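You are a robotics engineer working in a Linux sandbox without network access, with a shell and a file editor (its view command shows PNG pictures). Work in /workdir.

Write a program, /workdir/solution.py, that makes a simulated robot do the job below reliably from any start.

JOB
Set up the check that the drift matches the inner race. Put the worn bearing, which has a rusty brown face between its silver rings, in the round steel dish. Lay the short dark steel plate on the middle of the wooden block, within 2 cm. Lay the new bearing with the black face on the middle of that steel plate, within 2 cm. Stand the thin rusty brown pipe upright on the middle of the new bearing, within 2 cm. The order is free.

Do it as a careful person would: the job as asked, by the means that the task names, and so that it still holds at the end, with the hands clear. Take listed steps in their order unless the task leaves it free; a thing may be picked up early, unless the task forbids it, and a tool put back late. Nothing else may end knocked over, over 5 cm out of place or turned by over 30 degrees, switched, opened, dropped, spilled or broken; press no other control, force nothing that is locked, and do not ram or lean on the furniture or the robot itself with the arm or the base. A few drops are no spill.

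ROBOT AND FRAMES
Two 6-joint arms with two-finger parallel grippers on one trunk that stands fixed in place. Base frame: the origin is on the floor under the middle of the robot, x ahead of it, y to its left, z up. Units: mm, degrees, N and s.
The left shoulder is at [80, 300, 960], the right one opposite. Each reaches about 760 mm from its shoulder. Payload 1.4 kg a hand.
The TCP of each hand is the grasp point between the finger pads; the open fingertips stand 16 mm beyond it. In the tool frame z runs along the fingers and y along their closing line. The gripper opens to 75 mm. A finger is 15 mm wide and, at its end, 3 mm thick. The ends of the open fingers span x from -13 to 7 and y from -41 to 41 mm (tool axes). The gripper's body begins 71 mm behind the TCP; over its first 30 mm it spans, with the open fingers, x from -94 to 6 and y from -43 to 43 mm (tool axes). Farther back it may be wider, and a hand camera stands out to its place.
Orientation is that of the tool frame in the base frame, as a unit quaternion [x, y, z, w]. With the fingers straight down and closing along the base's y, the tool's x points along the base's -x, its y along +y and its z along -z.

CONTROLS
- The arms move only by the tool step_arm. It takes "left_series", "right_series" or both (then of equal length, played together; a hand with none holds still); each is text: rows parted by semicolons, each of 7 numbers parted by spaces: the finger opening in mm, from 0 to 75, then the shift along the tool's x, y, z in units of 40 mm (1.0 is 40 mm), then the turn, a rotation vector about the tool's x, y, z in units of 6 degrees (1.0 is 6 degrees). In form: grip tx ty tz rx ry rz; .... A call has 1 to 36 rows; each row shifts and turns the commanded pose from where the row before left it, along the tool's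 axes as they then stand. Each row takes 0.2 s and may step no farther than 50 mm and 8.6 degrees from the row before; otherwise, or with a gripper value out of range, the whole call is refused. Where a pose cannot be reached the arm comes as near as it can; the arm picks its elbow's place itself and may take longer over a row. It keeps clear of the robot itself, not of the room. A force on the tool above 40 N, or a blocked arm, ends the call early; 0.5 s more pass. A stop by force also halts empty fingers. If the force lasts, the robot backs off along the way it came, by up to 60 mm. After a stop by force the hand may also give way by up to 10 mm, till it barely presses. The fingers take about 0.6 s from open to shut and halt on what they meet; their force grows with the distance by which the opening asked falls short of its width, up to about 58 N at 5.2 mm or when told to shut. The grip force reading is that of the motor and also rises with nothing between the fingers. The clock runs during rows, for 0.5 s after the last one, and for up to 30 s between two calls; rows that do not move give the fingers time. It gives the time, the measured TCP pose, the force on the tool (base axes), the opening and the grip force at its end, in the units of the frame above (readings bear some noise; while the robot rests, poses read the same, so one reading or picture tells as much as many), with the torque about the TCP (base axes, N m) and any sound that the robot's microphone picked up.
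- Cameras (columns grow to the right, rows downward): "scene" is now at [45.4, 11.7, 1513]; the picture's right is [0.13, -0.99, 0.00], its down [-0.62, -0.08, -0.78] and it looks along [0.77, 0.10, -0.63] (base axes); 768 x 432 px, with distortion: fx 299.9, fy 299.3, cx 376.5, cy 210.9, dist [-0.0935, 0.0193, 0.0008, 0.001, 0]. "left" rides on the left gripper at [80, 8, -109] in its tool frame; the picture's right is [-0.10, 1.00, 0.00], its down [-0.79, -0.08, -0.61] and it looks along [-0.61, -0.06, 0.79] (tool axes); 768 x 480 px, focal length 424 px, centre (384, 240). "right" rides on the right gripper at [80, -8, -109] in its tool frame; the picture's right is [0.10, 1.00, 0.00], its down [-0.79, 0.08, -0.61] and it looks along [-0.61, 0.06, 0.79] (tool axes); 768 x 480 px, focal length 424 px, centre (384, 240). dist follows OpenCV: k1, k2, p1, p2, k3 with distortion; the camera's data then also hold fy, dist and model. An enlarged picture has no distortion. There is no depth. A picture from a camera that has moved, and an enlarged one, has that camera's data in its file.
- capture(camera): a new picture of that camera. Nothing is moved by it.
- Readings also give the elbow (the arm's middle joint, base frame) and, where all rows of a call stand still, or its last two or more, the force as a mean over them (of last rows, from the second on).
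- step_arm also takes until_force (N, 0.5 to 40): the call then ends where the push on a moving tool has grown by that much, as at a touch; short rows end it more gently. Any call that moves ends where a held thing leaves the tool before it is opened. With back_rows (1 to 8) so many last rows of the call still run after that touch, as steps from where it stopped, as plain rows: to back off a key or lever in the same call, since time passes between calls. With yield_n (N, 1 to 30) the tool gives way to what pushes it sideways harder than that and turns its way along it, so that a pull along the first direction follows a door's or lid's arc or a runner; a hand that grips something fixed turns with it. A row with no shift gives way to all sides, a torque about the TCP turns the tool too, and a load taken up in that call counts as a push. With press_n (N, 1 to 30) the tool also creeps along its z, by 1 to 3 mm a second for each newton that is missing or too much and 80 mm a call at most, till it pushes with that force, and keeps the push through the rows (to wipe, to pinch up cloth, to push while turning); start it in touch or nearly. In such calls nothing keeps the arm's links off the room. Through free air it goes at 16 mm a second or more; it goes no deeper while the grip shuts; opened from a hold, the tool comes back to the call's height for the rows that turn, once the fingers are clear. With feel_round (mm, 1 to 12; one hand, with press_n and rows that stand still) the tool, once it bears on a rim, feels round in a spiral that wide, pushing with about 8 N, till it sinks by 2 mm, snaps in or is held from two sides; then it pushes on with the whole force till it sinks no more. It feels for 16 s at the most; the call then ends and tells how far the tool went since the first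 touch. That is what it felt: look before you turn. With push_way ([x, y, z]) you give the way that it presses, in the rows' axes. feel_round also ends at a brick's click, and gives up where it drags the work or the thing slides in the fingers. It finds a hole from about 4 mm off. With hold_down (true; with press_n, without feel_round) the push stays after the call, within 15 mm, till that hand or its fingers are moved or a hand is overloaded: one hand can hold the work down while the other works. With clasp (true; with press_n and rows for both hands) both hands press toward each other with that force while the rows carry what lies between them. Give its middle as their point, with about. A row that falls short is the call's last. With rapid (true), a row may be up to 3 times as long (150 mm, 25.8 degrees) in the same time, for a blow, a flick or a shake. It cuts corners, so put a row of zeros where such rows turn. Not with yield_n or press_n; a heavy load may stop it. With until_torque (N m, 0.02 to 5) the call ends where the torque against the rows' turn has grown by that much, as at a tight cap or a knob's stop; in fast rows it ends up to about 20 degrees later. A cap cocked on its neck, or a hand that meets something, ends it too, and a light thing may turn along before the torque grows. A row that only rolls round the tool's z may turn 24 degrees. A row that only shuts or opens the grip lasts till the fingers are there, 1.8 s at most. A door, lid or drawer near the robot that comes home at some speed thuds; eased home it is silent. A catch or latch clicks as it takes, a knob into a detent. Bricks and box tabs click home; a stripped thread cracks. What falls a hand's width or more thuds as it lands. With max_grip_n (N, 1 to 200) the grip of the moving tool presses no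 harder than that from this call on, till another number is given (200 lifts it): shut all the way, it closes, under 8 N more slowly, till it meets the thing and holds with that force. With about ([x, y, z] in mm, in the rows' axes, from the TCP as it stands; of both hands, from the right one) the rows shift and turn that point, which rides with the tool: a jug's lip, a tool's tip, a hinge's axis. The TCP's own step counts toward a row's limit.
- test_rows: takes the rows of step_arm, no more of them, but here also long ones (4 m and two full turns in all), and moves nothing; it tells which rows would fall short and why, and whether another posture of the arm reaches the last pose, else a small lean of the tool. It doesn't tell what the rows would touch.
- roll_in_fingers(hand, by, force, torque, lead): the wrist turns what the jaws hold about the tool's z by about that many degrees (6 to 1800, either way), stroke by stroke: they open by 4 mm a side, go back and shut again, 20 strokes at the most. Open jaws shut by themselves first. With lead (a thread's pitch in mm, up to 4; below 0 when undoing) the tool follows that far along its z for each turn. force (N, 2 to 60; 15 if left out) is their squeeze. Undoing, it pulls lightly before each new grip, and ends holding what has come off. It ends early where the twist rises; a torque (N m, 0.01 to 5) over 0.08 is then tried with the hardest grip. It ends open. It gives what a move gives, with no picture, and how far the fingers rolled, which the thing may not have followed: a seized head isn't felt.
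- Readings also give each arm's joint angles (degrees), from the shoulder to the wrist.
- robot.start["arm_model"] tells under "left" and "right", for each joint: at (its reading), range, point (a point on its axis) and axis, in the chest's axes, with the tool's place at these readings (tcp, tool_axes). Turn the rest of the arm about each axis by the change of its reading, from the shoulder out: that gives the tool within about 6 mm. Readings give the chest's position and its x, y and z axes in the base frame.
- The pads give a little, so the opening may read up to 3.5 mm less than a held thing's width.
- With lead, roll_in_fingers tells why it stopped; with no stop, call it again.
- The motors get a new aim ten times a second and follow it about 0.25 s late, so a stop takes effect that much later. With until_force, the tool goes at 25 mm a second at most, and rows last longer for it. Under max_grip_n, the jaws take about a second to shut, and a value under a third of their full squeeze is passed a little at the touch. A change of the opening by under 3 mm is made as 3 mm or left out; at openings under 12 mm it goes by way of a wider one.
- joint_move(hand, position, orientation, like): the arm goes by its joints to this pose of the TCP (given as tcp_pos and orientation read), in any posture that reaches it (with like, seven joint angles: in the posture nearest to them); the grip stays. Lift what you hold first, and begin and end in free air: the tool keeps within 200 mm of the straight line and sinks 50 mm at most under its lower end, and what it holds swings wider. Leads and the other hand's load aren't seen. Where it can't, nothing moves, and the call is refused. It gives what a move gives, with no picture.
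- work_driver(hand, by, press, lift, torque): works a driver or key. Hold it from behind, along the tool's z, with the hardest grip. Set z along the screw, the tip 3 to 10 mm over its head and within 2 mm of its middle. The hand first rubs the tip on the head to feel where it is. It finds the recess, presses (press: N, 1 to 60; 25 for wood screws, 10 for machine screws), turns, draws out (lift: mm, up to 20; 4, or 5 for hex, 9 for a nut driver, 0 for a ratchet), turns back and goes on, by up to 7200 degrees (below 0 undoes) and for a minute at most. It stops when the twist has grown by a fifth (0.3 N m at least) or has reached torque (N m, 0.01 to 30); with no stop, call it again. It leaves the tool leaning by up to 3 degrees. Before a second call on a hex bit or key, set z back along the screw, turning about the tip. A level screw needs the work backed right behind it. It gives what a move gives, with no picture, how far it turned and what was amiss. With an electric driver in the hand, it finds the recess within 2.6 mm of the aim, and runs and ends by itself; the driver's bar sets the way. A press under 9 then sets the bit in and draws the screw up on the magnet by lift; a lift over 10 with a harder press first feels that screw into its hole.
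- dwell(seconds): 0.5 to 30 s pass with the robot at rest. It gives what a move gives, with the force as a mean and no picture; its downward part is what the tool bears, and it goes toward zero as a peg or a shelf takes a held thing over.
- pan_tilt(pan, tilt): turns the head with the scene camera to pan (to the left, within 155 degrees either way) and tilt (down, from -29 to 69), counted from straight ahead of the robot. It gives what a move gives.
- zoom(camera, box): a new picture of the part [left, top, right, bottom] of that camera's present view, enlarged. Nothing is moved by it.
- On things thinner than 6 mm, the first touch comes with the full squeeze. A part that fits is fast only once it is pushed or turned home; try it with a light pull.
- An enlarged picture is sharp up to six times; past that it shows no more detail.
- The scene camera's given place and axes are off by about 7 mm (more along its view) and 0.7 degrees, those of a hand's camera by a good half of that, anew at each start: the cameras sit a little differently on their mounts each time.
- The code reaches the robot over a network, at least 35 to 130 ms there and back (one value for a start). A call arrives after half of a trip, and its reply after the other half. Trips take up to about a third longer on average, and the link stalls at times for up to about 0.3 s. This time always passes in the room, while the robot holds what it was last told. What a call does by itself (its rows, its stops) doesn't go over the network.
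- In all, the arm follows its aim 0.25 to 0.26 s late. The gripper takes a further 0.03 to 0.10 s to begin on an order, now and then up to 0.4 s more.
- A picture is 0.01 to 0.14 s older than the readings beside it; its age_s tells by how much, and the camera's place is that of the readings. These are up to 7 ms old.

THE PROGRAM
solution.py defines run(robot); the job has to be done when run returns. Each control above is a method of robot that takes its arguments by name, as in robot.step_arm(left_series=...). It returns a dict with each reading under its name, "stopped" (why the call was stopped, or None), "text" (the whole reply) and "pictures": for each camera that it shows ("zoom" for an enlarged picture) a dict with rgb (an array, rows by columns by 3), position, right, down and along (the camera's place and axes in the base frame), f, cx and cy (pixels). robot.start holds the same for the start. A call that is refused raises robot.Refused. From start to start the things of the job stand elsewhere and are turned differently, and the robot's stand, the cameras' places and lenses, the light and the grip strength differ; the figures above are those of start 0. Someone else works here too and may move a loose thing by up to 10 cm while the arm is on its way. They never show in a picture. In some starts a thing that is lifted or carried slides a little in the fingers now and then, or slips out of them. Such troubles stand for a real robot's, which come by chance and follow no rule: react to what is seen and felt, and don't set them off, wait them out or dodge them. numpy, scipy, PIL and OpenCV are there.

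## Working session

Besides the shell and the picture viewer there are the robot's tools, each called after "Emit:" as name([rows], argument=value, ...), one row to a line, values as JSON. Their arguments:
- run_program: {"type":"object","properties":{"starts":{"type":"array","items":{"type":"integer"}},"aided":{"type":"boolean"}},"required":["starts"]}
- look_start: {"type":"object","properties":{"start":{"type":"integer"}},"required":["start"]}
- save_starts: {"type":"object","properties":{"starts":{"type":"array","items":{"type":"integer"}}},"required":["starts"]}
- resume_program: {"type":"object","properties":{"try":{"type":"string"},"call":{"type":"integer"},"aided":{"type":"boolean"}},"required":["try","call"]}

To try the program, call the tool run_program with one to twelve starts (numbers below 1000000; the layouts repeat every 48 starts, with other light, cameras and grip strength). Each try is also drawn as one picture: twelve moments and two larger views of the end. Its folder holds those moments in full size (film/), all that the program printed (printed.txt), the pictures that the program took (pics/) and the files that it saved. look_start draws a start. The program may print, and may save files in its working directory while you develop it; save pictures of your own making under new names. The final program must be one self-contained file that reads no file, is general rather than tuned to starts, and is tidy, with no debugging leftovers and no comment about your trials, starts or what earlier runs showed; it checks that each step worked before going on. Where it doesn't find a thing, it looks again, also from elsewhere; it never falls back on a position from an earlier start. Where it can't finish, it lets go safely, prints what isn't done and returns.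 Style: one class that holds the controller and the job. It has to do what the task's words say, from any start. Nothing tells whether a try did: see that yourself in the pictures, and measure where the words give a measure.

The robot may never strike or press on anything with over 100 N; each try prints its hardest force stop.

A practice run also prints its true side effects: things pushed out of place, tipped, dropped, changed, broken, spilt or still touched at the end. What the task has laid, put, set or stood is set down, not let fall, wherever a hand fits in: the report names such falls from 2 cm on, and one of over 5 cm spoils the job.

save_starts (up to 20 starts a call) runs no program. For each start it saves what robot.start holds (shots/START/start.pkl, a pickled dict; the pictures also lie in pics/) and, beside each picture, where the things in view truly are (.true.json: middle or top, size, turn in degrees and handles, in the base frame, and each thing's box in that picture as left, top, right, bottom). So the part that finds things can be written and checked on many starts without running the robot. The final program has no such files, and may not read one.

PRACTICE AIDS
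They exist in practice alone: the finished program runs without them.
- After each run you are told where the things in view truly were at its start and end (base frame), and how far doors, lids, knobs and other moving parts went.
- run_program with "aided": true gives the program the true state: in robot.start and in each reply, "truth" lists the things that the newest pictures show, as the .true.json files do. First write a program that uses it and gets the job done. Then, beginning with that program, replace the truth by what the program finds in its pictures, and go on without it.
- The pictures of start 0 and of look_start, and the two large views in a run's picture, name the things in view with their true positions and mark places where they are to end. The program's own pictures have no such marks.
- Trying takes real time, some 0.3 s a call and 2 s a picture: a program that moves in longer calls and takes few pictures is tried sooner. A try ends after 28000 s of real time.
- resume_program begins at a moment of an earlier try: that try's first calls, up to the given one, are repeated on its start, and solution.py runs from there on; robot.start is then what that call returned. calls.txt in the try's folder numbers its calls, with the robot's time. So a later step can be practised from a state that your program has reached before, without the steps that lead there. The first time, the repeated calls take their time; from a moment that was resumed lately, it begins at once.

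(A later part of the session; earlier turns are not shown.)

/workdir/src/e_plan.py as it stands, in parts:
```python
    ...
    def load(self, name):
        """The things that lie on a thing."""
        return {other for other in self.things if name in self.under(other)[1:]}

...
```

```bash
cd /workdir && cat src/d_scene.py src/e_plan.py
```

```text
    # ---------------------------------------------------------------- the scene camera

    def scene_view(self, middle, half):
        """An enlarged picture of the box with that middle and those half sizes."""
        camera = self.scene
        corners = middle + np.array(list(product((-1, 1), repeat=3))) * half - camera["position"]
        lens = np.array([[camera["f"], 0, camera["cx"]], [0, camera["fy"], camera["cy"]], [0, 0, 1]])
        local = corners @ np.transpose([camera["right"], camera["down"], camera["along"]])
        pixels = cv2.projectPoints(local, np.zeros(3), np.zeros(3), lens,
                                   np.array(camera["dist"], float))[0][:, 0]
        pixels = np.clip(pixels, 0, camera["rgb"].shape[1::-1])
        box = [*np.floor(pixels.min(0)), *np.ceil(pixels.max(0))]
        reply = self.robot.zoom(camera="scene", box=[int(side) for side in box])
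        view = self.view_of(reply["pictures"]["zoom"])
        view.middle, view.bench, view.sharper = middle[1], self.bench_colour, True
        return view

    def tiles(self, near_side):
        """Two enlarged pictures of the bench, deep enough to show the pipe on its stack."""
        return [self.scene_view(np.array([(near_side + FAR_SIDE) / 2, y, BENCH]),
                                ((FAR_SIDE - near_side) / 2, TILE, 0)) for y in (-200, 240)]

    def resting(self, name, x, y, yaw, upright=False, floor=None):
        """Poses of a thing at rest there, on the bench or on the things that can bear it."""
        x, y, yaw = np.broadcast_arrays(x, y, yaw)
        if floor is None:
            floor = np.full(x.shape, BENCH)
            for other in NAMES[:NAMES.index(name)]:
                if other in self.things and {name, other} != set(BEARINGS):
                    level = self.place(other)[2]
                    points = np.stack([x, y, np.full(x.shape, level)], -1)
                    if other == "dish":
                        over = np.linalg.norm(points - self.place(other), axis=-1) < 70
                    else:
                        over = self.distance(other, points) < 0
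                    top = BENCH + DISH_FLOOR if other == "dish" else level + HALF[other][2]
                    floor = np.where(over, np.maximum(floor, top), floor)
        lying = name == "pipe" and not upright
        tilt, height = (89, HALF[name][0] + 1) if lying else (0, HALF[name][2])
        height = np.broadcast_to(floor + height, x.shape)
        return self.pose(self.turn("ZY", yaw, tilt), np.stack([x, y, height], -1))

    def at_rest(self, name, pose):
        """The resting pose that a thing comes to from about this one."""
        upright = name != "pipe" or abs(pose[2, 2]) > 0.7
        return self.resting(name, *pose[:2, 3], self.heading(pose[:3, 0 if upright else 2]), upright)

    def colour(self, view, name, poses):
        """How red and how bright a thing's face is at these poses, beside the bench."""
        if name in BOXES:
            face = np.array(list(product((-0.85, -0.6, 0.6, 0.85), (-0.8, 0.8), (1,)))) * HALF[name]
        elif name == "pipe":
            face = np.outer(np.linspace(-55, 55, 13), (0, 0, 1))
        else:
            face = np.array([(14.5 * np.cos(t), 14.5 * np.sin(t), 6) for t in np.arange(24) / 3.82])
        pixels = self.pixels(view, self.apply(np.linalg.inv(view.pose) @ poses, face))
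        red, green, _ = np.log((self.sample(view.rgb, pixels) + 5) / view.bench).T
        return np.median(red - green, 0), np.median(green, 0)

    def merit(self, view, name, poses, blur):
        """How well poses of a thing fit a picture: by its outline and by its colour."""
        merit = self.clearness(view, name, poses, blur)
        if name in COLOURS:
            for value, (low, high) in zip(self.colour(view, name, poses), COLOURS[name]):
                merit = merit - np.clip(3 * np.maximum(low - value, value - high), 0, 0.3)
        return merit

    def refine(self, view, name, pose, doubt=5):
        """The resting pose near this one whose outline fits a picture best."""
        def score(steps, blur):
            return self.clearness(view, name, self.nudged(pose, steps, pose[:3, 3]), blur)

        long = name in BOXES or pose[2, 2] < 0.5
        step = self.search(score, (doubt, doubt, 0, 0, 0, doubt * long), (3, 1.5, 0), 100)
        return self.nudged(pose, step, pose[:3, 3])

    def judge(self, view, name, pose):
        """The merit of a refined pose (0 where mapped things are in its way), and that pose."""
        pose = self.refine(view, name, pose)
        sight = view.pose[:3, 3] - pose[:3, 3]
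        sight = np.outer(np.arange(25, 90, 5), sight / np.linalg.norm(sight)) + pose[:3, 3]
        body = np.vstack([self.apply(pose, self.hull(name)), pose[:3, 3]])
        for other in self.things.keys() - {name}:
            hidden = other == "block" and self.distance(other, sight).min() < -3
            if hidden or self.distance(other, body).min() < -4:
                return 0, pose
        return self.merit(view, name, pose[None], 0)[0], pose

    def hunt(self, view, name):
        """The likeliest poses of a thing in a picture of the bench, each with its merit."""
        yaws = {"block": range(0, 180, 15), "plate": range(0, 180, 12), "pipe": range(0, 180, 9)}
        step = 4 if name in BEARINGS else 7
        x, y = self.grid(self.edge + np.arange(8, 310, step),
                         view.middle + np.arange(-TILE + 20, TILE - 20, step))
        sets = [self.resting(name, x, y, yaw) for yaw in yaws.get(name, (0,))]
        if name == "pipe":
            sets.append(self.resting(name, x, y, 0, upright=True))
        merits = np.concatenate([self.merit(view, name, poses, 3) for poses in sets])
        poses, found = np.concatenate(sets), []
        for _ in range(5):
            best = poses[np.argmax(merits)]
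            merits[np.linalg.norm(poses[:, :3, 3] - best[:3, 3], axis=1) < 18] = -1
            found.append(self.judge(view, name, best))
        return found

    def find_edge(self, tiles):
        """Find where the bench begins, and its colour."""
        places = np.arange(NEAR_SIDE, NEAR_SIDE + 310, 1.0)
        merit = sum(self.clearness(view, "bench", self.pose(place=np.outer(places, (1, 0, 0))
                                                            + (0, view.middle, BENCH)), 1)
                    for view in tiles)
        self.edge = places[np.argmax(merit)]
        self.bench_colour = np.mean([self.bench_in(view) for view in tiles], 0)

    def bench_in(self, view):
        """The bench's colour in a picture."""
        points = np.transpose(self.grid(self.edge + np.arange(20, 220, 10),
                                        view.middle + np.arange(-240, 240, 10), [BENCH]))
        pixels = self.pixels(view, self.apply(np.linalg.inv(view.pose), points))[None]
        return np.median(self.sample(view.rgb, pixels)[self.sample(view.seen, pixels) > 0.9], 0) + 5

    def unexplained(self, view, name, before):
        """A picture without the edges of mapped things, and without what lay on this one."""
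        view = self.copy_of(view)
        into_camera = np.linalg.inv(view.pose)
        for other, pose in self.things.items():
            starts, ends, facing = self.edges_in(view, other, (into_camera @ pose)[None])
            lines = np.stack([starts[facing], ends[facing]], 1).clip(-5000, 5000)
            cv2.polylines(view.seen, lines.round().astype(np.int32), False, 0, 3)
        for other in NAMES[NAMES.index(name) + 1:]:
            if other in before and other != "dish":
                self.mask(view, self.apply(into_camera @ before[other], self.hull(other)), 1)
        return view

    def look_closer(self, view, pose):
        """The merit and pose of the pipe from a closer picture, which also tells its ends apart."""
        pose = self.at_rest("pipe", pose)
        if view.sharper:
            view = self.scene_view(pose[:3, 3], np.abs(pose[:3, 2]) * 55 + 35)
        ends = [pose] if pose[2, 2] > 0.5 else [pose, pose @ self.pose(self.turn("X", 180))]
        merit, pose = max((self.judge(view, "pipe", end) for end in ends), key=lambda pair: pair[0])
        return merit, pose, view

    def find(self, views, name, before):
        """Put a thing on the map if these pictures show it; before is the last map."""
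        views = [self.unexplained(view, name, before) for view in views]
        found = [(*pair, view) for view in views for pair in self.hunt(view, name)]
        if name in before:
            covered = any(GOAL.get(other) == name and np.linalg.norm((pose - before[name])[:2, 3]) < 20
                          for other, pose in before.items())
            for view in views:
                merit, pose = self.judge(view, name, self.at_rest(name, before[name]))
                found.append((merit + (0.1 if covered else 0.04), pose, view))
        found.sort(key=lambda find: -find[0])
        if name == "pipe":
            apart = [np.linalg.norm((pose - found[0][1])[:3, 3]) > 8 for _, pose, _ in found]
            found = [self.look_closer(found[i][2], found[i][1]) for i in {0, np.argmax(apart)}]
        merit, pose, _ = max(found, key=lambda find: find[0])
        self.note("found", name, merit, pose)
        if merit > FOUND[name]:
            self.things[name] = self.at_rest(name, pose)
        return name in self.things

    def draw_map(self, sources, before):
        """Map each thing from the first of these sets of pictures that shows it."""
        self.things = {}
        for name in self.missing():
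            any(self.find(views, name, before) for views in sources)

    def survey(self):
        """Map the bench anew; the free hands look for what the scene camera doesn't show."""
        for arm in self.arms:
            self.park(arm)
        if self.scene is None:
            self.now = self.robot.pan_tilt(pan=0, tilt=HEAD_TILT)
            self.scene = self.robot.capture(camera="scene")["pictures"]["scene"]
            self.find_edge(self.tiles(NEAR_SIDE))
        tiles, before = self.tiles(self.edge - 40), self.things
        self.draw_map([tiles], before)
        self.note("survey", tiles)
        if self.missing():
            views = []
            for arm in self.arms:
                for part in () if arm.held else (1.3, 0):
                    point = np.array([self.edge + 120, part * arm.points[0, 1], BENCH])
                    views.append(self.look_at(arm, point, 210, 250))
                self.park(arm)
            self.draw_map([tiles, views], before)
            self.note("survey", views)

    def missing(self):
        held = [arm.held for arm in self.arms]
        return [name for name in NAMES if name not in self.things and name not in held]

    # ---------------------------------------------------------------- planning

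    def room(self, arm, poses, opening, leave_out=(), bench=False):
        """The least distance from the hand, and what it holds, to the mapped things.

        The fingers and their load may touch the things in leave_out, and the bench unless it is
        asked for; the rest of the hand may touch nothing."""
        fingers, rest = self.hand_points(opening)
        if arm.held:
            fingers = np.vstack([fingers, self.apply(arm.hold, self.hull(arm.held))])
        fingers, rest = self.apply(poses, fingers), self.apply(poses, rest)
        gaps = [rest[..., 2] - BENCH] + ([fingers[..., 2] - BENCH] if bench else [])
        for name in self.things:
            gaps.append(self.distance(name, rest))
            if name not in leave_out:
                gaps.append(self.distance(name, fingers))
        return np.min([gap.min(-1) for gap in gaps], 0)

    def rate(self, arm, poses, opening, leave_out, margin=2.5):
        """Joints for tool poses that are come down to from above, and a cost (inf: no way)."""
        joints, spare = self.inverse(arm, poses)
        cost = np.full(len(poses), np.inf)
        ok = spare > 2 * margin
        if ok.any():
            room = np.min([self.room(arm, self.true_pose(arm, joints[ok] - lift * SHOULDER),
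                                     opening, leave_out) for lift in (0, 2)], 0)
            cost[ok] = np.where(room < margin - 3, np.inf,
                                np.maximum(0, 18 - room) ** 2 / 15
                                + np.maximum(0, 22 - spare[ok]) ** 2 / 40
                                + np.abs(joints[ok, 4] - 90) / 30 + np.abs(joints[ok, 5]) / 60)
        return joints, cost

    @staticmethod
    def opening_for(name):
        return 2 * (HALF[name][1] + (13 if name == "pipe" else PLAY))

    def holds(self, name):
        """The ways to hold a thing, as its poses in the tool's axes, and a cost for each.

        In each, the fingertips reach down to what the thing lies on."""
        if name == "pipe":
            heading, lean, along = np.hstack([self.grid((0, 180), range(-30, 46, 15), [0]),
                                              self.grid([0], range(-40, -19, 5), [-32]),
                                              self.grid([180], (20, 30, 40), [-32])])
        elif name == "plate":
            heading, lean, along = self.grid((0, 180), range(12, 52, 3), (-14, 0, 14))
        else:
            heading, lean, along = self.grid([0], range(15, 52, 3), [0])
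        thing = self.resting(name, 0.0, 0.0, 0.0, floor=0)
        axes = self.tool_axes(heading, lean)
        tools = self.pose(axes, np.outer(along, (1, 0, 0)) - axes @ PINCH)
        tools[:, 2, 3] -= self.apply(tools, TIPS)[..., 2].min(1)
        cost = np.abs(along) / (12 if name == "pipe" else 4) + np.abs(lean) / 25
        return np.linalg.inv(tools) @ thing, cost

    def alike(self, name, pose):
        """Poses that do as well as this one, or nearly, for the fingers; and a cost for each."""
        if name == "pipe" and pose[2, 2] < 0.5:
            skew, spin = self.grid((-24, -12, 0, 12, 24), (-12, -6, 0, 6, 12))
            return (self.pose(self.turn("Z", skew) @ pose[:3, :3] @ self.turn("Z", spin), pose[:3, 3]),
                    np.abs(skew) / 1.5 + spin ** 2 / 50)
        if name == "plate":
            yaw, aside = self.grid((-8, 0, 8), (-3, 0, 3))
            return (pose @ self.pose(self.turn("Z", yaw), np.outer(aside, (0, 1, 0))),
                    np.abs(yaw) / 2 + np.abs(aside))
        yaw = np.arange(0, 360, 10)
        return pose @ self.pose(self.turn("Z", yaw)), np.zeros(len(yaw))

    def grasps(self, name, holds):
        """The poses by which a mapped thing may be taken, and their cost with each hold."""
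        poses, extra = self.alike(name, self.things[name])
        extra = extra[:, None] + np.zeros(len(holds))
        if name == "pipe" and poses[0, 2, 2] < 0.5:
            # Fingers that stand askew turn the pipe as they close; that works at its middle.
            pinches = (poses[:, None] @ np.linalg.inv(holds) @ (*PINCH, 1))[..., :3]
            aside = (pinches - self.place(name)) @ self.things[name][:3, 1]
            extra[np.abs(aside) > 4] = np.inf
        return poses, extra

    def goals(self, arm, name, beyond=0):
        """The poses at which a thing may be set down for the job, and a cost for each.

        For more reach it may come a little toward the arm, and meet its place edge first.
        A plan puts them farther away, by beyond, to keep some reach in hand."""
        support = self.things[GOAL[name]]
        toward = arm.points[0] - support[:3, 3]
        if name == "new":
            toward = support[:3, 0] * (support[:3, 0] @ toward)
        toward = toward * (1, 1, 0) / np.hypot(*toward[:2])
        most_shift, most_tilt = LEEWAY[name]
        shift, tilt, yaw = self.grid((0, 0.5, 1), (-1, -0.5, 0, 0.5, 1), range(0, 360, 10))
        x, y, _ = (support[:3, 3] + np.outer(shift * most_shift, toward)).T
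        poses = self.resting(name, x, y, yaw, upright=True)
        poses[:, :3, 3] -= beyond * toward
        poses[:, 2, 3] += HALF[name][0] * np.radians(np.abs(tilt) * most_tilt)
        return poses @ self.pose(self.turn("Y", tilt * most_tilt)), 10 * shift ** 2 + 6 * np.abs(tilt)

    def reach(self, arm, name, choices, holds, leave_out, margin=2.5):
        """Tool poses, joints and costs for each choice of a thing's pose and each hold."""
        poses, extra = choices
        tools = (poses[:, None] @ np.linalg.inv(holds)).reshape(-1, 4, 4)
        joints, cost = self.rate(arm, tools, self.opening_for(name), leave_out, margin)
        return tools, joints, cost.reshape(len(poses), -1) + extra.reshape(len(poses), -1)

    def goal_costs(self, arm, name, holds):
        """The cost of setting a thing down in its place with each hold."""
        cost, beyond = np.zeros(len(holds)), 0
        if name == "pipe":  # the hand's camera has to look down on the pipe's foot
            foot = self.apply(np.linalg.inv(arm.mount) @ holds, -np.diag(HALF[name])[2:])[:, 0]
            slope = np.degrees(np.arcsin(-holds[:, 2, 2]))
            in_sight = (holds[:, 0, 2] < 0) & (foot[:, 1] / foot[:, 2] > -0.48) & (slope > 15)
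            cost, beyond = np.where(in_sight, np.maximum(0, 30 - slope), np.inf), 14
        fit = np.isfinite(cost)
        cost[fit] += self.reach(arm, name, self.goals(arm, name, beyond), holds[fit],
                                self.may_touch(name, GOAL[name]))[2].min(0)
        return cost

    def is_free(self, name, poses, gap):
        """Whether a thing at these poses is well on the bench, and that far from the others."""
        points = np.concatenate([self.apply(poses, self.hull(name)), poses[:, None, :3, 3]], 1)
        free = points[..., 0].min(1) > self.edge + 25
        for other in self.things.keys() - {name}:
            free &= self.distance(other, points).min(1) > gap
            free &= np.linalg.norm(poses[:, :2, 3] - self.place(other)[:2], axis=1) > HALF[other][1]
        return free

    def free_spots(self, name):
        """Resting poses on the free parts of the bench."""
        yaws = {"pipe": range(0, 360, 10), "plate": range(0, 180, 20)}.get(name, [0])
        x, y, yaw = self.grid(self.edge + np.array([45, 70, 95, 120]), range(-400, 401, 50), yaws)
        spots = self.resting(name, x, y, yaw, floor=BENCH)
        return spots[self.is_free(name, spots, 25)]

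    def at_spots(self, name, spots):
        """The poses that put a thing just as it lies at each of these spots; none costs anything."""
        poses = np.concatenate([poses[extra == 0] for poses, extra in
                                (self.alike(name, spot) for spot in spots)])
        return poses, np.zeros(len(poses))

    def spot_costs(self, name, spots, holds):
        """The cost of having a thing at each spot, by arm, spot and hold."""
        choices = self.at_spots(name, spots)
        costs = [self.reach(arm, name, choices, holds, (name,))[2] for arm in self.arms]
        return np.reshape(costs, (len(self.arms), len(spots), -1, len(holds))).min(2)

    def plan(self, name, ready):
        """A thing's next move: its cost, the arm, each hold's cost, and a spot (None: its goal).

        Where no one hold serves both ends, the thing goes by way of free spots, for new holds.
        A thing whose place isn't ready only goes to a free spot."""
        holds, effort = self.holds(name)
        effort = effort + self.random.uniform(0, 3 * self.mishaps[name], len(holds))
        take = effort + [self.reach(arm, name, self.grasps(name, holds), holds,
                                    self.under(name))[2].min(0) for arm in self.arms]
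        give, spot = np.full(take.shape, np.inf), None
        if ready:
            give = np.array([self.goal_costs(arm, name, holds) for arm in self.arms])
        if (take + give).min() > 30 and np.isfinite(take).any():
            spots = self.free_spots(name)
            there = self.spot_costs(name, spots, holds)
            onward = give if ready else np.zeros(take.shape)
            for _ in range(3):
                from_spot = REGRASP + (there + (onward + effort)[:, None]).min((0, 2))
                onward = np.minimum(onward, (there + from_spot[:, None]).min(1))
            from_spot += np.linalg.norm(spots[:, :3, 3] - self.place(name), axis=1) / 40
            total = (take[:, None] + there + from_spot[:, None]).min((0, 2))
            best = np.argmin(total)
            if total[best] < (take + give).min():
                give, spot = there[:, best] + from_spot[best], spots[best]
        hand = np.argmin((take + give).min(1))
        return SimpleNamespace(name=name, cost=(take + give).min(), arm=self.arms[hand],
                               onward=effort + give[hand], spot=spot, stuck=take.min() > 40)

    def choose(self, arm, name, choices, holds, leave_out, onward=0):
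        """The tool's pose, the joints and the hold for the best of a thing's poses and holds."""
        tools, joints, cost = self.reach(arm, name, choices, holds, leave_out, margin=0.5)
        cost = (cost + onward).ravel() + np.abs(joints - self.joints(arm)).sum(1) / 50
        best = np.argmin(cost)
        if not np.isfinite(cost[best]):
            arm.onto = None
            raise RuntimeError(f"the {arm.hand} hand has no way to go on with the {name}")
        return tools[best], joints[best], holds[best % len(holds)]

    def plan_drag(self, name):
        """A way to draw a thing to where it can be taken: cost, arm, fingertip pose and shift."""
        way, length = self.grid(range(0, 360, 30), (30, 45, 60, 80, 110))
        shifts = self.turn("Z", way)[:, :, 0] * length[:, None]
        spots, halfway = (self.pose(place=part * shifts) @ self.things[name] for part in (1, 0.5))
        free = self.is_free(name, spots, 10) & self.is_free(name, halfway, 0)
        best = SimpleNamespace(name=name, cost=np.inf)
        if not free.any():
            return best
        shifts, after = shifts[free], self.spot_costs(name, spots[free], self.holds(name)[0])
        top = self.place(name) + (0, 0, HALF[name][0 if name == "pipe" else 2])
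        for arm in self.arms:
            toward = top - arm.points[0]
            swing, lean, roll = self.grid(range(-30, 31, 10), range(20, 71, 5), range(-90, 91, 15))
            axes = self.tool_axes(self.heading(toward) + swing, lean, roll)
            tips = axes @ TIPS.T
            lowest = tips[np.arange(len(tips)), :, tips[:, 2].argmin(1)]
            tools = self.pose(axes, top - lowest - 3 * toward / np.linalg.norm(toward))
            first = self.rate(arm, tools, 0, (name,))[1] + np.abs(roll) / 30
            tools, first = tools[np.argsort(first)[:30]], np.sort(first)[:30]
            ends = (self.pose(place=shifts)[:, None] @ tools).reshape(-1, 4, 4)
            last = self.rate(arm, ends, 0, (name,))[1].reshape(len(shifts), -1)
            cost = first + last + (after.min((0, 2)) + np.linalg.norm(shifts, axis=1) / 8)[:, None]
            shift, tool = np.unravel_index(np.argmin(cost), cost.shape)
            if cost.min() < best.cost:
                best = SimpleNamespace(name=name, cost=cost.min(), arm=arm, tool=tools[tool],
                                       shift=shifts[shift])
        return best

    @staticmethod
    def may_touch(name, onto):
        """What the fingers may come close to as they set a thing down."""
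        return (name,) if onto in (None, "dish") else (name, onto)

    def foot(self, name):
        """The point straight under a thing's middle, on what it lies on."""
        return self.place(name) - (0, 0, np.abs(self.things[name][2, :3]) @ HALF[name])

    def under(self, name):
        """A thing, and the things that it lies on."""
        below = self.foot(name) - (0, 0, 2)
        return (name, *(other for other in self.things if self.distance(other, below) < 0))

    def load(self, name):
        """The things that lie on a thing."""
        return {other for other in self.things if name in self.under(other)[1:]}

    def view_joints(self, arm, joints, back, up, pitch=0):
        """Joints that draw the hand back from a pose, raise and pitch it, for its camera to look."""
        tool = self.true_pose(arm, joints) @ self.pose(self.turn("Y", pitch))
        behind = tool[:3, 0] * 0.6 - tool[:3, 2] * 0.8
        behind[2] = 0
        tool[:3, 3] += back * behind / np.linalg.norm(behind)
        for height in (up, up / 2, 0):
            higher, spare = self.inverse(arm, self.pose(place=(0, 0, height)) @ tool[None])
            if spare[0] > 3:
                joints = higher[0]
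                break
        return self.raised(arm, joints, up - height)
```

```bash
cd /workdir && cat src/f_job.py src/z_dev.py; cat ed.py lab.py xr.sh; head -c 600 src/x_base.py; cat lg.sh st.sh
```

```text
    # ---------------------------------------------------------------- handling

    def gap(self, arm):
        return self.now[arm.hand + "_finger_gap"]

    def check_grip(self, arm):
        if arm.held and self.gap(arm) < 8:
            raise RuntimeError(f"the {arm.held} has left the {arm.hand} hand")

    def sight(self, arm, target=None, doubt=0, helper=None):
        """Look from the hand: find its place beside the target, and check its hold."""
        views = [self.hand_view(arm)]
        self.check_grip(arm)
        if target and not self.locate(arm, views[0], target, doubt):
            raise RuntimeError(f"the {target} isn't seen where it was")
        if helper:
            views += self.side_views(helper, arm)
        if arm.held:
            self.see_hold(arm, views)

    def hover(self, arm, joints, height):
        above = self.raised(arm, joints, height)
        self.settle(arm, self.true_pose(arm, above), (1.5, 1.5, 4), 4)

    def approach(self, arm, name, choose):
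        """Bring the hand just over a thing, looking from afar and from near by.

        Each look changes the map, so choose gives the tool's pose and the joints anew."""
        self.travel(arm, self.view_joints(arm, choose()[1], 45, 65))
        self.sight(arm, name, min(1.4, 0.8 + 0.2 * self.mishaps[name]))
        self.travel(arm, self.raised(arm, choose()[1], 40), 12)
        self.hover(arm, choose()[1], 32)
        self.sight(arm, name, 0.3)
        choice = choose()
        self.hover(arm, choice[1], 24)
        return choice

    def touch_down(self, arm, level):
        """Lower the tool to a level, or until the hand is held up.

        The command may run ahead by some slack; most of it where the shoulder has yet to start."""
        slack = 28 if arm.held else 17
        while slack > 0 and (gap := self.true_pose(arm)[2, 3] - level) > 1.5:
            asked = min(gap + 3, slack + 4)
            gone = -self.lift(arm, -asked, 4)
            slack = 8 if gone > 5 else slack - (asked - gone)
            self.note("touch", arm, asked, gone, level)

    def pick(self, arm, name, onward):
        """Take a thing up; onward is what each of its holds will cost later on."""
        holds = self.holds(name)[0]
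        arm.opening = self.opening_for(name)
        tool, _, hold = self.approach(arm, name, lambda: self.choose(
            arm, name, self.grasps(name, holds), holds, self.under(name), onward))
        self.lift(arm, 0.8 * (tool - self.true_pose(arm))[2, 3], 5)
        self.settle(arm, tool, (2, 2, 2))
        if self.place(name)[2] < BENCH + 15:
            self.touch_down(arm, tool[2, 3] - (6 if name == "pipe" else 3))
        self.note("closing", arm, tool)
        there = self.true_pose(arm)
        if there[2, 3] > tool[2, 3] + 7:
            raise RuntimeError(f"the fingers were held up above the {name}")
        if not -5 < self.grip(arm, 0) - 2 * HALF[name][1] < 3:
            self.grip(arm, self.opening_for(name))
            raise RuntimeError(f"the fingers didn't close on the {name}")
        there[2, 3] = tool[2, 3]
        arm.held, arm.hold = name, hold.copy()
        arm.hold[::2, 3] = (np.linalg.inv(there) @ self.things.pop(name))[::2, 3]
        self.rise(arm, 25)
        self.sight(arm)

    def drag(self, arm, name, tool, shift):
        """Draw a thing over the bench with the shut fingertips on its top."""
        contact = tool[:3, 3] - self.place(name)

        def choose():
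            tool[:3, 3] = self.place(name) + contact
            joints, spare = self.inverse(arm, tool[None])
            if spare[0] < 0:
                raise RuntimeError(f"the {name} is out of the {arm.hand} hand's reach")
            return tool, joints[0]

        arm.opening = 30.0
        self.approach(arm, name, choose)
        self.grip(arm, 0)
        self.lift(arm, 0.7 * (tool - self.true_pose(arm))[2, 3], 5)
        self.settle(arm, self.pose(place=(0, 0, 4)) @ tool, (2, 2, 3))
        self.note("closing", arm, tool)
        axes, length = self.true_pose(arm)[:3, :3], np.linalg.norm(shift)
        rows = np.zeros((10 + int(length / 5), 6))  # it presses first; the arm trails by 20 mm
        rows[5:, :3] = shift * (1 + 20 / length) @ axes / 40 / (len(rows) - 5)
        self.play(arm, rows, press_n=6, push_way=(-axes[2]).tolist())
        self.note("closing", arm, tool)
        self.rise(arm, 35)

    def let_go(self, arm):
        """Open the fingers and take the hand away; from the standing pipe, gently and backward."""
        self.check_grip(arm)
        name, arm.held = arm.held, None
        self.things[name] = self.at_rest(name, self.true_pose(arm) @ arm.hold)
        if name == "pipe" and self.things[name][2, 2] > 0.5:
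            self.grip(arm, 0, force=2)
            self.grip(arm, self.gap(arm) + 4, force=2)
            self.note("released", arm, name)
            self.grip(arm, 75)
            back = self.true_pose(arm) @ self.pose(place=np.outer(np.linspace(0, -70, 8), (0, 0, 1)))
            self.follow(arm, self.inverse(arm, back)[0], 7)
        else:
            self.grip(arm, self.opening_for(name))
            self.note("released", arm, name)
        self.rise(arm, 35)

    def aim(self, arm):
        """The tool's pose and the joints that set the held thing down in its place."""
        return self.choose(arm, arm.held, self.goals(arm, arm.held), arm.hold[None],
                           self.may_touch(arm.held, GOAL[arm.held]))[:2]

    def lower(self, arm, deeper=0):
        tool, joints = self.aim(arm)
        self.hover(arm, joints, 13)
        self.note("hover", arm, tool)
        self.touch_down(arm, tool[2, 3] - deeper)

    def put(self, arm):
        """Set the held thing down in its place for the job."""
        name = arm.held
        if name == "pipe":
            step_back = 90, 25, 43 - np.degrees(np.arcsin(-arm.hold[2, 2]))
        else:
            step_back = 55, 50
        self.travel(arm, self.view_joints(arm, self.aim(arm)[1], *step_back))
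        self.sight(arm, "dish" if name == "worn" else "block", min(1.4, 0.9 + 0.2 * self.mishaps[name]))
        self.travel(arm, self.raised(arm, self.aim(arm)[1], 35), 15)
        self.hover(arm, self.aim(arm)[1], 20)
        if name == "pipe":
            self.stand(arm)
        elif name == "worn":
            self.lower(arm, 4)
        else:
            self.sight(arm, "block", 0.3)
            self.lower(arm)
        self.let_go(arm)

    def stand(self, arm):
        """Set the pipe on the new bearing until it is seen to stand true, with its weight on it."""
        helper = self.arms[1 - HANDS.index(arm.hand)]
        helper = helper if self.watch(helper, arm) else None
        self.sight(arm, "new", 0.3, helper)
        for allowed in (3.5, 4, 4.5, 5, 5.5):
            self.hover(arm, self.aim(arm)[1], 20)
            self.sight(arm, "new", 0.3, helper)
            self.lower(arm)
            self.move(arm, self.joints(arm) + PIPE_SAG, 3)
            self.sight(arm, "new", 0.3, helper)
            if self.unsteadiness(arm) < allowed:
                return
            self.move(arm, self.joints(arm) - PIPE_SAG, 3)
            self.rise(arm, 22)
        raise RuntimeError("the pipe wouldn't stand true")

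    def unsteadiness(self, arm):
        """How far the held pipe's foot is from its place (mm), plus its lean (degrees).

        Sideways counts less, as the opening fingers keep the pipe from rocking that way."""
        tool = self.true_pose(arm)
        pipe = tool @ arm.hold
        foot = pipe[:3, 3] - HALF["pipe"][2] * pipe[:3, 2] - self.place("new") - (0, 0, HALF["new"][2])
        ahead = self.turn("Z", self.heading(tool[:3, 2]))
        astray = np.abs(foot @ ahead)
        astray[:2] += np.degrees(np.abs(pipe[:3, 2] @ ahead))[:2]
        self.note("stands", arm, foot @ ahead, pipe[:3, 2] @ ahead, ahead)
        return np.linalg.norm(astray * (1, 0.6, 0.6))

    def put_aside(self, arm, spot=None):
        """Lay the held thing on this spot of the bench, or on the best of the free ones."""
        name = arm.held
        choices = self.at_spots(name, self.free_spots(name)) if spot is None else self.alike(name, spot)
        tool, joints, _ = self.choose(arm, name, choices, arm.hold[None], (name,))
        self.travel(arm, self.raised(arm, joints, 35), 15)
        self.hover(arm, joints, 16)
        self.note("hover", arm, tool)
        self.touch_down(arm, tool[2, 3] - 10)
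        self.let_go(arm)

    # ---------------------------------------------------------------- the job

    def is_placed(self, name):
        """Whether a thing is seen in its place. One that is hard to take again has more leeway."""
        if name not in self.things or GOAL[name] not in self.things:
            return False
        off_middle = np.linalg.norm((self.place(name) - self.place(GOAL[name]))[:2])
        if name == "worn":
            return off_middle < 60
        allowed = 18 if name == "pipe" or self.load(name) else 14
        return (off_middle < allowed and GOAL[name] in self.under(name)
                and self.things[name][2, 2] > 0.5)

    def undone(self):
        """The things that aren't in their places, or lie on one that isn't."""
        undone = []
        for name in GOAL:
            if GOAL[name] in undone or not self.is_placed(name):
                undone.append(name)
        return undone

    def is_ready(self, name):
        """Whether a thing's place is ready for it."""
        onto = GOAL[name]
        return onto in self.things and onto not in self.undone() and not self.load(onto) - {name}

    def recover(self):
        """After a mishap: open a hand that has lost its hold, and raise the hands."""
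        for arm in self.arms:
            if arm.held and self.gap(arm) < 8:
                name, arm.held = arm.held, None
                self.grip(arm, self.opening_for(name))
            if np.abs(self.joints(arm) - PARK).max() > 8:
                self.rise(arm, 35)

    def next_move(self):
        """Map the bench and make the next move; return whether there was one to make."""
        self.survey()
        for arm in self.arms:
            if arm.held:
                self.note("still holding", arm.held)
                self.busy_with, arm.tries = arm.held, arm.tries + 1
                if arm.tries < 3 and arm.onto and self.is_ready(arm.held):
                    self.put(arm)
                else:
                    self.put_aside(arm)
                return True
        for arm in self.arms:
            if not arm.mount_errors and "block" in self.things:
                self.look_at(arm, self.place("block"), 90, 130)
                self.park(arm)
        free = [name for name in self.undone() if name in self.things and not self.load(name)
                and self.moves[name] < MOST_MOVES]
        astray = [name for name in free if self.foot(name)[2] > BENCH + 5]
        ready = [name for name in free if name not in astray and self.is_ready(name)]
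        # What lies astray on another thing goes first; the pipe goes last, as it is easily upset.
        for names in ([] if self.missing() else astray, set(ready) - {"pipe"}, set(ready) & {"pipe"}):
            if self.move_one(sorted(names)):
                return True
        return False

    def move_one(self, names):
        """Move the one of these things that is easiest to move; return whether one could be."""
        moves = [self.plan(name, self.is_ready(name)) for name in names]
        if not any(np.isfinite(move.cost) for move in moves):
            moves = [self.plan_drag(move.name) for move in moves
                     if move.stuck and self.place(move.name)[2] < BENCH + 15]
        move = min(moves, key=lambda move: move.cost + 10 * self.mishaps[move.name], default=None)
        if move is None or not np.isfinite(move.cost):
            return False
        self.note("move", move)
        arm, self.busy_with = move.arm, move.name
        self.moves[move.name] += 1
        if hasattr(move, "shift"):
            self.drag(arm, move.name, move.tool, move.shift)
            return True
        arm.onto, arm.tries = GOAL[move.name] if move.spot is None else None, 0
        self.pick(arm, move.name, move.onward)
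        if arm.onto:
            self.put(arm)
        else:
            self.put_aside(arm, move.spot)
        return True

    def run(self):
        """Do the job, one checked move after another."""
        shaken = True
        for _ in range(MOST_MOVES * len(GOAL) + 8):
            try:
                if shaken:
                    self.recover()
                shaken = False
                if not self.next_move():
                    break
            except (RuntimeError, self.robot.Refused) as trouble:
                print(f"Looking again: {trouble}.")
                self.mishaps[self.busy_with] += 1
                shaken = True
        for name in self.undone():
            print(f"Not done: the {name} isn't seen in its place on the {GOAL[name]}.")


import pickle, time, traceback
np.set_printoptions(precision=1, suppress=True, linewidth=200)
TN={'worn bearing':'worn','new bearing':'new','short press plate':'plate','hardwood block':'block','steel drift pipe':'pipe','steel parts dish':'dish'}
def draw(J,im,view,name,P,col=(0,255,0)):
    eye=-P[:3,3]@P[:3,:3]
    if name in ROUND:
        sp=J.turn('Z',J.heading(eye)); P=P@J.pose(sp); eye=eye@sp
    pl,w,*ns=J.outline(name); f=np.maximum(*[eye@n.T-(pl*n).sum(1) for n in ns])>0
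    for a,b in zip(J.pixels(view,J.apply(P,pl-.15*w))[f],J.pixels(view,J.apply(P,pl+.15*w))[f]):
        if np.abs(a).max()<3000 and np.abs(b).max()<3000: cv2.line(im,tuple(np.int32(a*16)),tuple(np.int32(b*16)),col,1,cv2.LINE_AA,4)
class Spy:
    def __init__(s,robot): s.r=robot; s.start=robot.start; s.Refused=robot.Refused; s.n=0; s.truth={}
    def __getattr__(s,k):
        def f(**kw):
            s.n+=1; r=getattr(s.r,k)(**kw)
            for a in r.get('truth') or []:
                if a['name'] in TN and 'centre' in a: s.truth[TN[a['name']]]=(s.n,np.array(a['centre']),a['yaw'],a['tilt'])
            return r
        return f
class Dev(DriftCheck):
    def __init__(s,robot):
        s.f=open('log.txt','w'); s.k=0; s.recs=[]; super().__init__(Spy(robot))
    def log(s,*a): print('%3d %5.1f'%(s.robot.n,s.now['clock']),*a,file=s.f,flush=True)
    def tr(s,n):
        t=s.robot.truth.get(n)
        return '' if t is None or s.robot.n-t[0]>1 else 'TRUE %s y%.0f t%.1f'%t[1:]
    def save(s,view,tag,extra=(),skip=None):
        im=(view.rgb*(.7+.3*view.seen[...,None])).astype(np.uint8)
        for n,P in s.things.items():
            if n!=skip: draw(s,im,view,n,np.linalg.inv(view.pose)@P)
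        for n,P in extra: draw(s,im,view,n,P,(0,255,255))
        s.k+=1; cv2.imwrite('d%03d_%s.jpg'%(s.robot.n,tag),im[:,:,::-1])
    def note(s,what,*a):
        rv=lambda R: Rotation.from_matrix(R).as_rotvec(degrees=True)
        if what=='found': s.fm=getattr(s,'fm',{}); s.fm[a[0]]=a[1]
        elif what=='survey':
            s.log('survey edge',s.edge,' '.join('%s %.2f %s'%(n,s.fm.get(n,0),s.place(n).round().astype(int) if n in s.things else 'MISSING') for n in NAMES))
            for i,v in enumerate(a[0]): s.save(v,'survey%d'%i)
        elif what=='located':
            arm,view,t,c=a; s.log('  located',t,'%.2f'%c,'tw',rv(arm.twist),'sh',arm.shift,'q',s.joints(arm).round().astype(int))
            s.save(view,'loc_'+t,[(arm.held,np.linalg.inv(view.mount)@arm.hold)] if arm.held else (),arm.held)
        elif what=='hold':
            arm,views,st,c=a; H=s.nudged(arm.hold,st,arm.hold[:3,3]); s.log('  hold' if len(views)<2 else '  SIDE',arm.held,'%.2f'%c,'step',st,'at',H[:3,3],'gap',s.now[arm.hand+'_finger_gap'],s.tr(arm.held))
            for i,view in enumerate(views): s.save(view,'hold%d_'%i+arm.held,[(arm.held,np.linalg.inv(view.pose)@s.true_pose(arm)@H)],arm.held)
            if len(views)>1: pickle.dump(dict(views=[dict(rgb=v.rgb.astype(np.uint8),seen=v.seen.astype(np.uint8),pose=v.pose,f=v.f,centre=v.centre) for v in views],tool=s.true_pose(arm),hold=arm.hold,things=s.things,truth=s.robot.truth),open('side%03d.pkl'%s.robot.n,'wb'))
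        elif what in('closing','hover'):
            arm,tool=a; P=s.true_pose(arm); s.log(' ',what,'err',(P-tool)[:3,3],rv(P[:3,:3]@tool[:3,:3].T),'F',s.now[arm.hand+'_contact_force'],'q',s.joints(arm).round().astype(int))
        elif what=='touch':
            arm=a[0]; P=s.true_pose(arm)@(arm.hold if arm.held else np.eye(4)); s.log('  touch asked %.0f gone %.1f above %.1f'%(a[1],a[2],s.true_pose(arm)[2,3]-a[3]),'thing',P[:3,3],'z',P[:2,2]*57.3,'Fz',s.now[arm.hand+'_contact_force'][2])
        elif what=='released':
            arm=a[0]; P=s.true_pose(arm)@arm.hold; s.log(' ',what,'thing',P[:3,3],'z',P[:3,2]*57.3,'F',s.now[arm.hand+'_contact_force'])
        elif what=='stands':
            arm,foot,ax,A=a; T=s.robot.truth; s.log('  stands foot',foot,'tilt',ax[:2]*57.3,'mid',(foot+67.5*ax)[:2],'q',s.joints(arm).round().astype(int),*(('TRUE mid',((T['pipe'][1]-T['new'][1])@A)[:2],'t',T['pipe'][3]) if 'pipe' in T and 'new' in T else ()))
        elif what=='move':
            m=a[0]; s.log('MOVE',m.name,m.arm.hand,'%.0f'%m.cost,('DRAG',m.shift) if hasattr(m,'shift') else 'goal' if m.spot is None else ('via',m.spot[:2,3],s.heading(m.spot[:3,2 if m.name=='pipe' else 0]).round()))
        else: s.log(what,*a)
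def run(robot):
    J=Dev(robot); t=time.time()
    import builtins
    global print
    print=lambda *a,**k: builtins.print(*a,**k) if k else (builtins.print(*a),J.log('PRINT',*a))
    try: J.run()
    except Exception: J.log(traceback.format_exc()); builtins.print(traceback.format_exc()[-600:])
    J.log('end real %.0f'%(time.time()-t))
def sub(path,old,new,n=1):
    path='/workdir/src/'+path if '/' not in path else path
    s=open(path).read(); assert s.count(old)>=1,(path,old); open(path,'w').write(s.replace(old,new,n))
def cut(path,a,b,new=''):
    path='/workdir/src/'+path
    s=open(path).read(); i=s.index(a); j=s.index(b,i) if b else len(s); open(path,'w').write(s[:i]+new+s[j:])
import numpy as np,cv2,pickle,glob,types,time
from data import *
np.set_printoptions(precision=1,suppress=True,linewidth=170)
import os
SRC=''.join(open(f).read() for f in sorted(glob.glob('/workdir/src/[a-f]_*.py')))
exec(compile(SRC,'sol','exec'))
def make(start):
    return DriftCheck(types.SimpleNamespace(start=start))
def draw(J,im,view,name,cam_pose,col=(0,255,0),k=1):
    P=cam_pose.copy(); eye=-P[:3,3]@P[:3,:3]
    if name in ROUND:
        sp=J.turn('Z',J.heading(eye)); P=P@J.pose(sp); eye=eye@sp
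    pl,w,*ns=J.outline(name); f=np.maximum(*[eye@n.T-(pl*n).sum(1) for n in ns])>0
    for a,b in zip(J.pixels(view,J.apply(P,pl-.2*w))[f],J.pixels(view,J.apply(P,pl+.2*w))[f]):
        if np.abs(a).max()<5000: cv2.line(im,tuple(np.int32(((a+.5)*k-.5)*16)),tuple(np.int32(((b+.5)*k-.5)*16)),col,1,cv2.LINE_AA,4)
def toolpose(st,h): return DriftCheck.pose(Rotation.from_quat(st[h+'_orientation']).as_matrix(),st[h+'_tcp_pos'])
import json
TN={'worn bearing':'worn','new bearing':'new','short press plate':'plate','hardwood block':'block','steel drift pipe':'pipe','steel parts dish':'dish'}
def layout(s):
    out={}
    for f in sorted(glob.glob(f'/workdir/shots/{s}/pics/*.true.json')):
        t=json.load(open(f)); t=t if isinstance(t,list) else t.get('things',t)
        for a in t:
            if a['name'] in TN and 'centre' in a: out[TN[a['name']]]=DriftCheck.pose(DriftCheck.turn('ZX',a['yaw'],a['tilt']),a['centre'])
    return out
def pic(path):
    d=json.load(open(path+'.json')); d['rgb']=cv2.imread(path+'.png')[:,:,::-1].copy(); return d
#!/bin/sh
cd /workdir && cat src/[a-f]_*.py src/x_base.py - > solution.py && python3 -c "import solution"

np.set_printoptions(precision=1, suppress=True, linewidth=200)
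MODEL={'left': {'at': [-0.16, 26.6, 0.0, 93.12, 59.82, 89.64, -0.24], 'range': [[-148.0, 173.0], [-88.0, 118.0], [0.0, 0.0], [2.0, 175.0], [-88.0, 88.0], [2.0, 178.0], [-118.0, 118.0]], 'point': [[60.0, 300.0, -40.9], [80.0, 300.0, 0.0], [80.0, 300.0, 0.0], [198.2, 300.4, 236.0], [440.7, 301.1, 166.7], [480.8, 301.2, 93.0], [441.6, 300.9, 57.4]], 'axis': [[0.0, 0.0, -1.0], [-0.0028, 1.0, 0.0], [0.0, 0.0, 0.0], [-0.0028, 1.0, 0.0], [-0.0028, 1.0, 0.0], [1.0, 0.0028, 0.008], [-0.008, 0.0063, 0.9999]], 'slides': [False, False, False,#!/bin/sh
# lg.sh run from to
awk -v a=${2:-0} -v b=${3:-9999} '$1+0>=a && $1+0<=b' runs/$1/log.txt | sed -E 's/^ *([0-9]+) +[0-9.]+ +/\1 /; s/ +/ /g; s/\[ /[/g; s/\.\]/]/g; s/\. / /g' | cut -c1-170
#!/bin/sh
# st.sh run n : standing log
awk '/MOVE pipe.*goal/{p=1} p' runs/$1/log.txt | grep -E "hover|touch|stands|released|PRINT|hold pipe|SIDE|located new" | head -n ${3:-1000} | tail -n ${2:-30} | sed -E 's/^ *([0-9]+) +[0-9.]+ +/\1 /; s/ +/ /g; s/\[ /[/g; s/\. / /g; s/\.\]/]/g; s/ gap [0-9.]+//' | cut -c1-150
```

```bash
cd /workdir && ls runs | tail -30; ls runs/027_start*/side*.pkl | wc -l; for s in 106 115 118 119 113 122 123 125 126; do echo $s $(ls runs/027_start$s/side*.pkl 2>/dev/null | xargs -n1 basename 2>/dev/null | sed 's/side//;s/.pkl//'); done; python3 -c "
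import pickle
d=pickle.load(open('runs/027_start123/side206.pkl','rb'))
print(d.keys()); print(d['truth']); print(d['hold']); print(d['tool']); print([ (v['rgb'].shape,v['f'],v['centre']) for v in d['views']])
"; ./st.sh 027_start123 40
```

```text
020_start109
020_start110
020_start111
021_start106
022_start106
023_start106
024_start106
025_start106
026_start102
026_start106
026_start112
026_start113
026_start114
026_start115
026_start116
026_start117
026_start118
026_start119
026_start120
026_start121
027_start106
027_start113
027_start115
027_start118
027_start119
027_start122
027_start123
027_start124
027_start125
027_start126
53
106 165 170 175 183 191 198 207 214 223 232 241 259 264 271 278 288 297 307
115 163 168 175
118 216 221 228
119 202 207 212
113 199 205 212
122 184 189 195
123 196 201 206 215 225 234 240 248 258 267 277 295 301 307
125 211 217 227
126 182 186 191
dict_keys(['views', 'tool', 'hold', 'things', 'truth'])
{'worn': (206, array([667., 187., 880.]), 35.0, 0), 'plate': (206, array([ 671., -108.,  904.]), -159.0, 0), 'new': (206, array([ 672., -111.,  916.]), 146.0, 0), 'pipe': (206, array([ 673., -109.,  990.]), 31.0, 0), 'dish': (206, array([665., 184., 881.]), -144.0, 0), 'block': (206, array([ 670., -109.,  879.]), -90.0, 0)}
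[[-5.23921885e-01 -4.41992199e-03 -8.51754849e-01 -2.96849008e+01]
 [-3.20260351e-03  9.99989690e-01 -3.21919194e-03  8.04418910e-01]
 [ 8.51760296e-01  1.04122796e-03 -5.23930638e-01 -5.32044310e+00]
 [ 0.00000000e+00  0.00000000e+00  0.00000000e+00  1.00000000e+00]]
[[-4.83843430e-01 -3.38295045e-01  8.07125764e-01  6.57302285e+02]
 [-1.71778304e-01  9.41037117e-01  2.91447009e-01 -1.17290426e+02]
 [-8.58130380e-01  2.36802592e-03 -5.13426375e-01  9.62142061e+02]
 [ 0.00000000e+00  0.00000000e+00  0.00000000e+00  1.00000000e+00]]
[((480, 768, 3), 424.2, array([384., 240.])), ((480, 768, 3), 783.2, array([384., 240.]))]
240 SIDE pipe 0.54 step [3.3 -0 2.4 0 -0.8 0.1] at [-24.4 0.9 -6.7] TRUE [680 -108 991] y31 t5.0
240 stands foot [3.9 -0.3 -2 ] tilt [-1.2 -0.1] mid [2.5 -0.5] q [18 46 57 20 90 -5] TRUE mid [8.5 0.1] t 5
247 located new 0.65 tw [-2.7 3.5 3.5] sh [-5.7 -10 -18.4] q [18 44 55 22 90 -5]
248 located new 0.59 tw [2.4 -0.2 -2.8] sh [-8.3 7.4 8.2] q [25 46 34 69 78 -24]
248 SIDE pipe 0.63 step [-4.9 -0.4 -0 -0.4 6.2 -0.3] at [-29.3 0.5 -6.8] TRUE [675 -110 1012] y31 t5.0
252 hover err [0.7 0.2 13.7] [0.2 -0.6 0 ] F [9.0, 1.9, -0.5] q [18 40 68 9 91 -4]
253 touch asked 17 gone 3.4 above 10.3 thing [668.7 -111.6 999.9] z [-0.6 -0.3] Fz -2.2
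254 touch asked 13 gone 8.2 above 2.1 thing [669.4 -111.4 991.6] z [0.2 -0.1] Fz -2.3
255 touch asked 5 gone 0.8 above 1.3 thing [670.7 -110.7 990.8] z [0.2 -0.1] Fz -2.0
257 located new 0.51 tw [-2.1 3.5 3.8] sh [-6 -13.2 -18 ] q [18 42 67 9 91 -4]
258 located new 0.45 tw [2.4 -0.2 -2.7] sh [-8.1 7.1 8.4] q [25 46 34 69 78 -24]
258 SIDE pipe 0.52 step [5.8 -0 0.2 -0.3 -6 0.3] at [-23.6 0.5 -6.5] TRUE [677 -111 990] y30 t1.0
258 stands foot [5.9 -1.3 -3.6] tilt [-5.8 -0.5] mid [-1 -1.9] q [18 42 67 9 91 -4] TRUE mid [3.5 -2.3] t 1
266 located new 0.68 tw [-2.3 3.5 3.7] sh [-3.9 -11.4 -18.9] q [19 43 58 20 92 -5]
267 located new 0.58 tw [2.8 -0.2 -2.9] sh [-7.5 7.9 8.6] q [25 46 34 69 78 -24]
267 SIDE pipe 0.64 step [-5.5 -0.1 -0.6 0.4 6.5 -0.1] at [-29.1 0.4 -7.1] TRUE [674 -109 1015] y31 t4.0
271 hover err [0.4 1.3 13.9] [0.2 -0.6 0.2] F [13.6, 4.0, -0.4] q [19 40 68 8 91 -4]
272 touch asked 17 gone 3.9 above 10.0 thing [669 -111.1 999.6] z [-0.6 -0.3] Fz -0.4
273 touch asked 13 gone 7.4 above 2.6 thing [669.8 -110.2 992.1] z [0 -0.1] Fz -1.7
274 touch asked 6 gone 2.1 above 0.4 thing [670.8 -110.8 989.9] z [0.2 -0.2] Fz 1.4
276 located new 0.45 tw [-2.5 3.6 3.3] sh [-8.6 -12.2 -17.3] q [19 42 68 8 91 -4]
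277 located new 0.37 tw [2.3 -0.1 -2.7] sh [-8.7 7.4 8.4] q [25 46 34 68 78 -24]
277 SIDE pipe 0.49 step [1.5 0.6 -0.9 0.2 -6.3 -0.2] at [-27.6 0.9 -8 ] TRUE [675 -107 990] y31 t0.0
277 stands foot [3.2 2.1 1.4] tilt [-5.7 0.3] mid [-3.5 2.4] q [19 42 68 8 91 -4] TRUE mid [2.9 2.1] t 0
280 PRINT Looking again: the pipe wouldn't stand true.
288 hold pipe 0.62 step [-0.6 -0 -0.8 0.4 2.5 -0 ] at [-28.3 0.9 -8.7] TRUE [598 -145 990] y31 t14.0
294 located new 0.67 tw [-2.3 2.7 4 ] sh [-7 -12.3 -17.9] q [18 44 58 18 89 -6]
295 located new 0.58 tw [2.8 -0.6 -2.3] sh [-6.4 9.7 3.8] q [24 47 35 67 79 -25]
295 SIDE pipe 0.63 step [-1.8 -0.4 2.8 -0.3 5.3 0.2] at [-29.8 0.5 -5.5] TRUE [681 -110 1005] y32 t3.0
300 located new 0.68 tw [-2.4 4.3 4.3] sh [-7.7 -13.3 -19.8] q [19 40 68 9 91 -4]
301 located new 0.57 tw [2.6 -0.9 -2.3] sh [-6.4 8.9 4.3] q [24 47 35 67 79 -25]
301 SIDE pipe 0.67 step [-0.4 0.2 1.4 0 -1.3 -0 ] at [-30.1 0.8 -4.2] TRUE [673 -108 1007] y31 t1.0
302 hover err [0.4 -1.2 14.2] [0.5 -1.1 -0.4] F [14.0, 5.3, -0.4] q [18 40 69 8 91 -5]
303 touch asked 17 gone 2.9 above 11.2 thing [667.7 -113.1 1001 ] z [-1.1 -0.5] Fz -0.1
304 touch asked 14 gone 10.2 above 1.1 thing [667.5 -113.5 990.6] z [-0 -0.2] Fz -3.4
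306 located new 0.46 tw [-1.9 2.9 3.5] sh [-8.7 -11.2 -17.2] q [18 41 70 7 91 -5]
307 located new 0.45 tw [2.7 -0.6 -2.3] sh [-6.7 9.2 6.3] q [24 47 35 67 79 -25]
307 SIDE pipe 0.60 step [2.3 0.2 2.6 0.1 0.8 -0.1] at [-27.8 0.9 -1.5] TRUE [672 -109 990] y31 t0.0
307 stands foot [-1.3 0.9 -2.7] tilt [-0.1 1 ] mid [-1.4 2.2] q [18 41 70 7 91 -5] TRUE mid [-1.6 1.6] t 0
309 released thing [666.8 -110.6 988 ] z [-0.7 0.9 57.3] F [-5.3, -1.6, -2.3]
```

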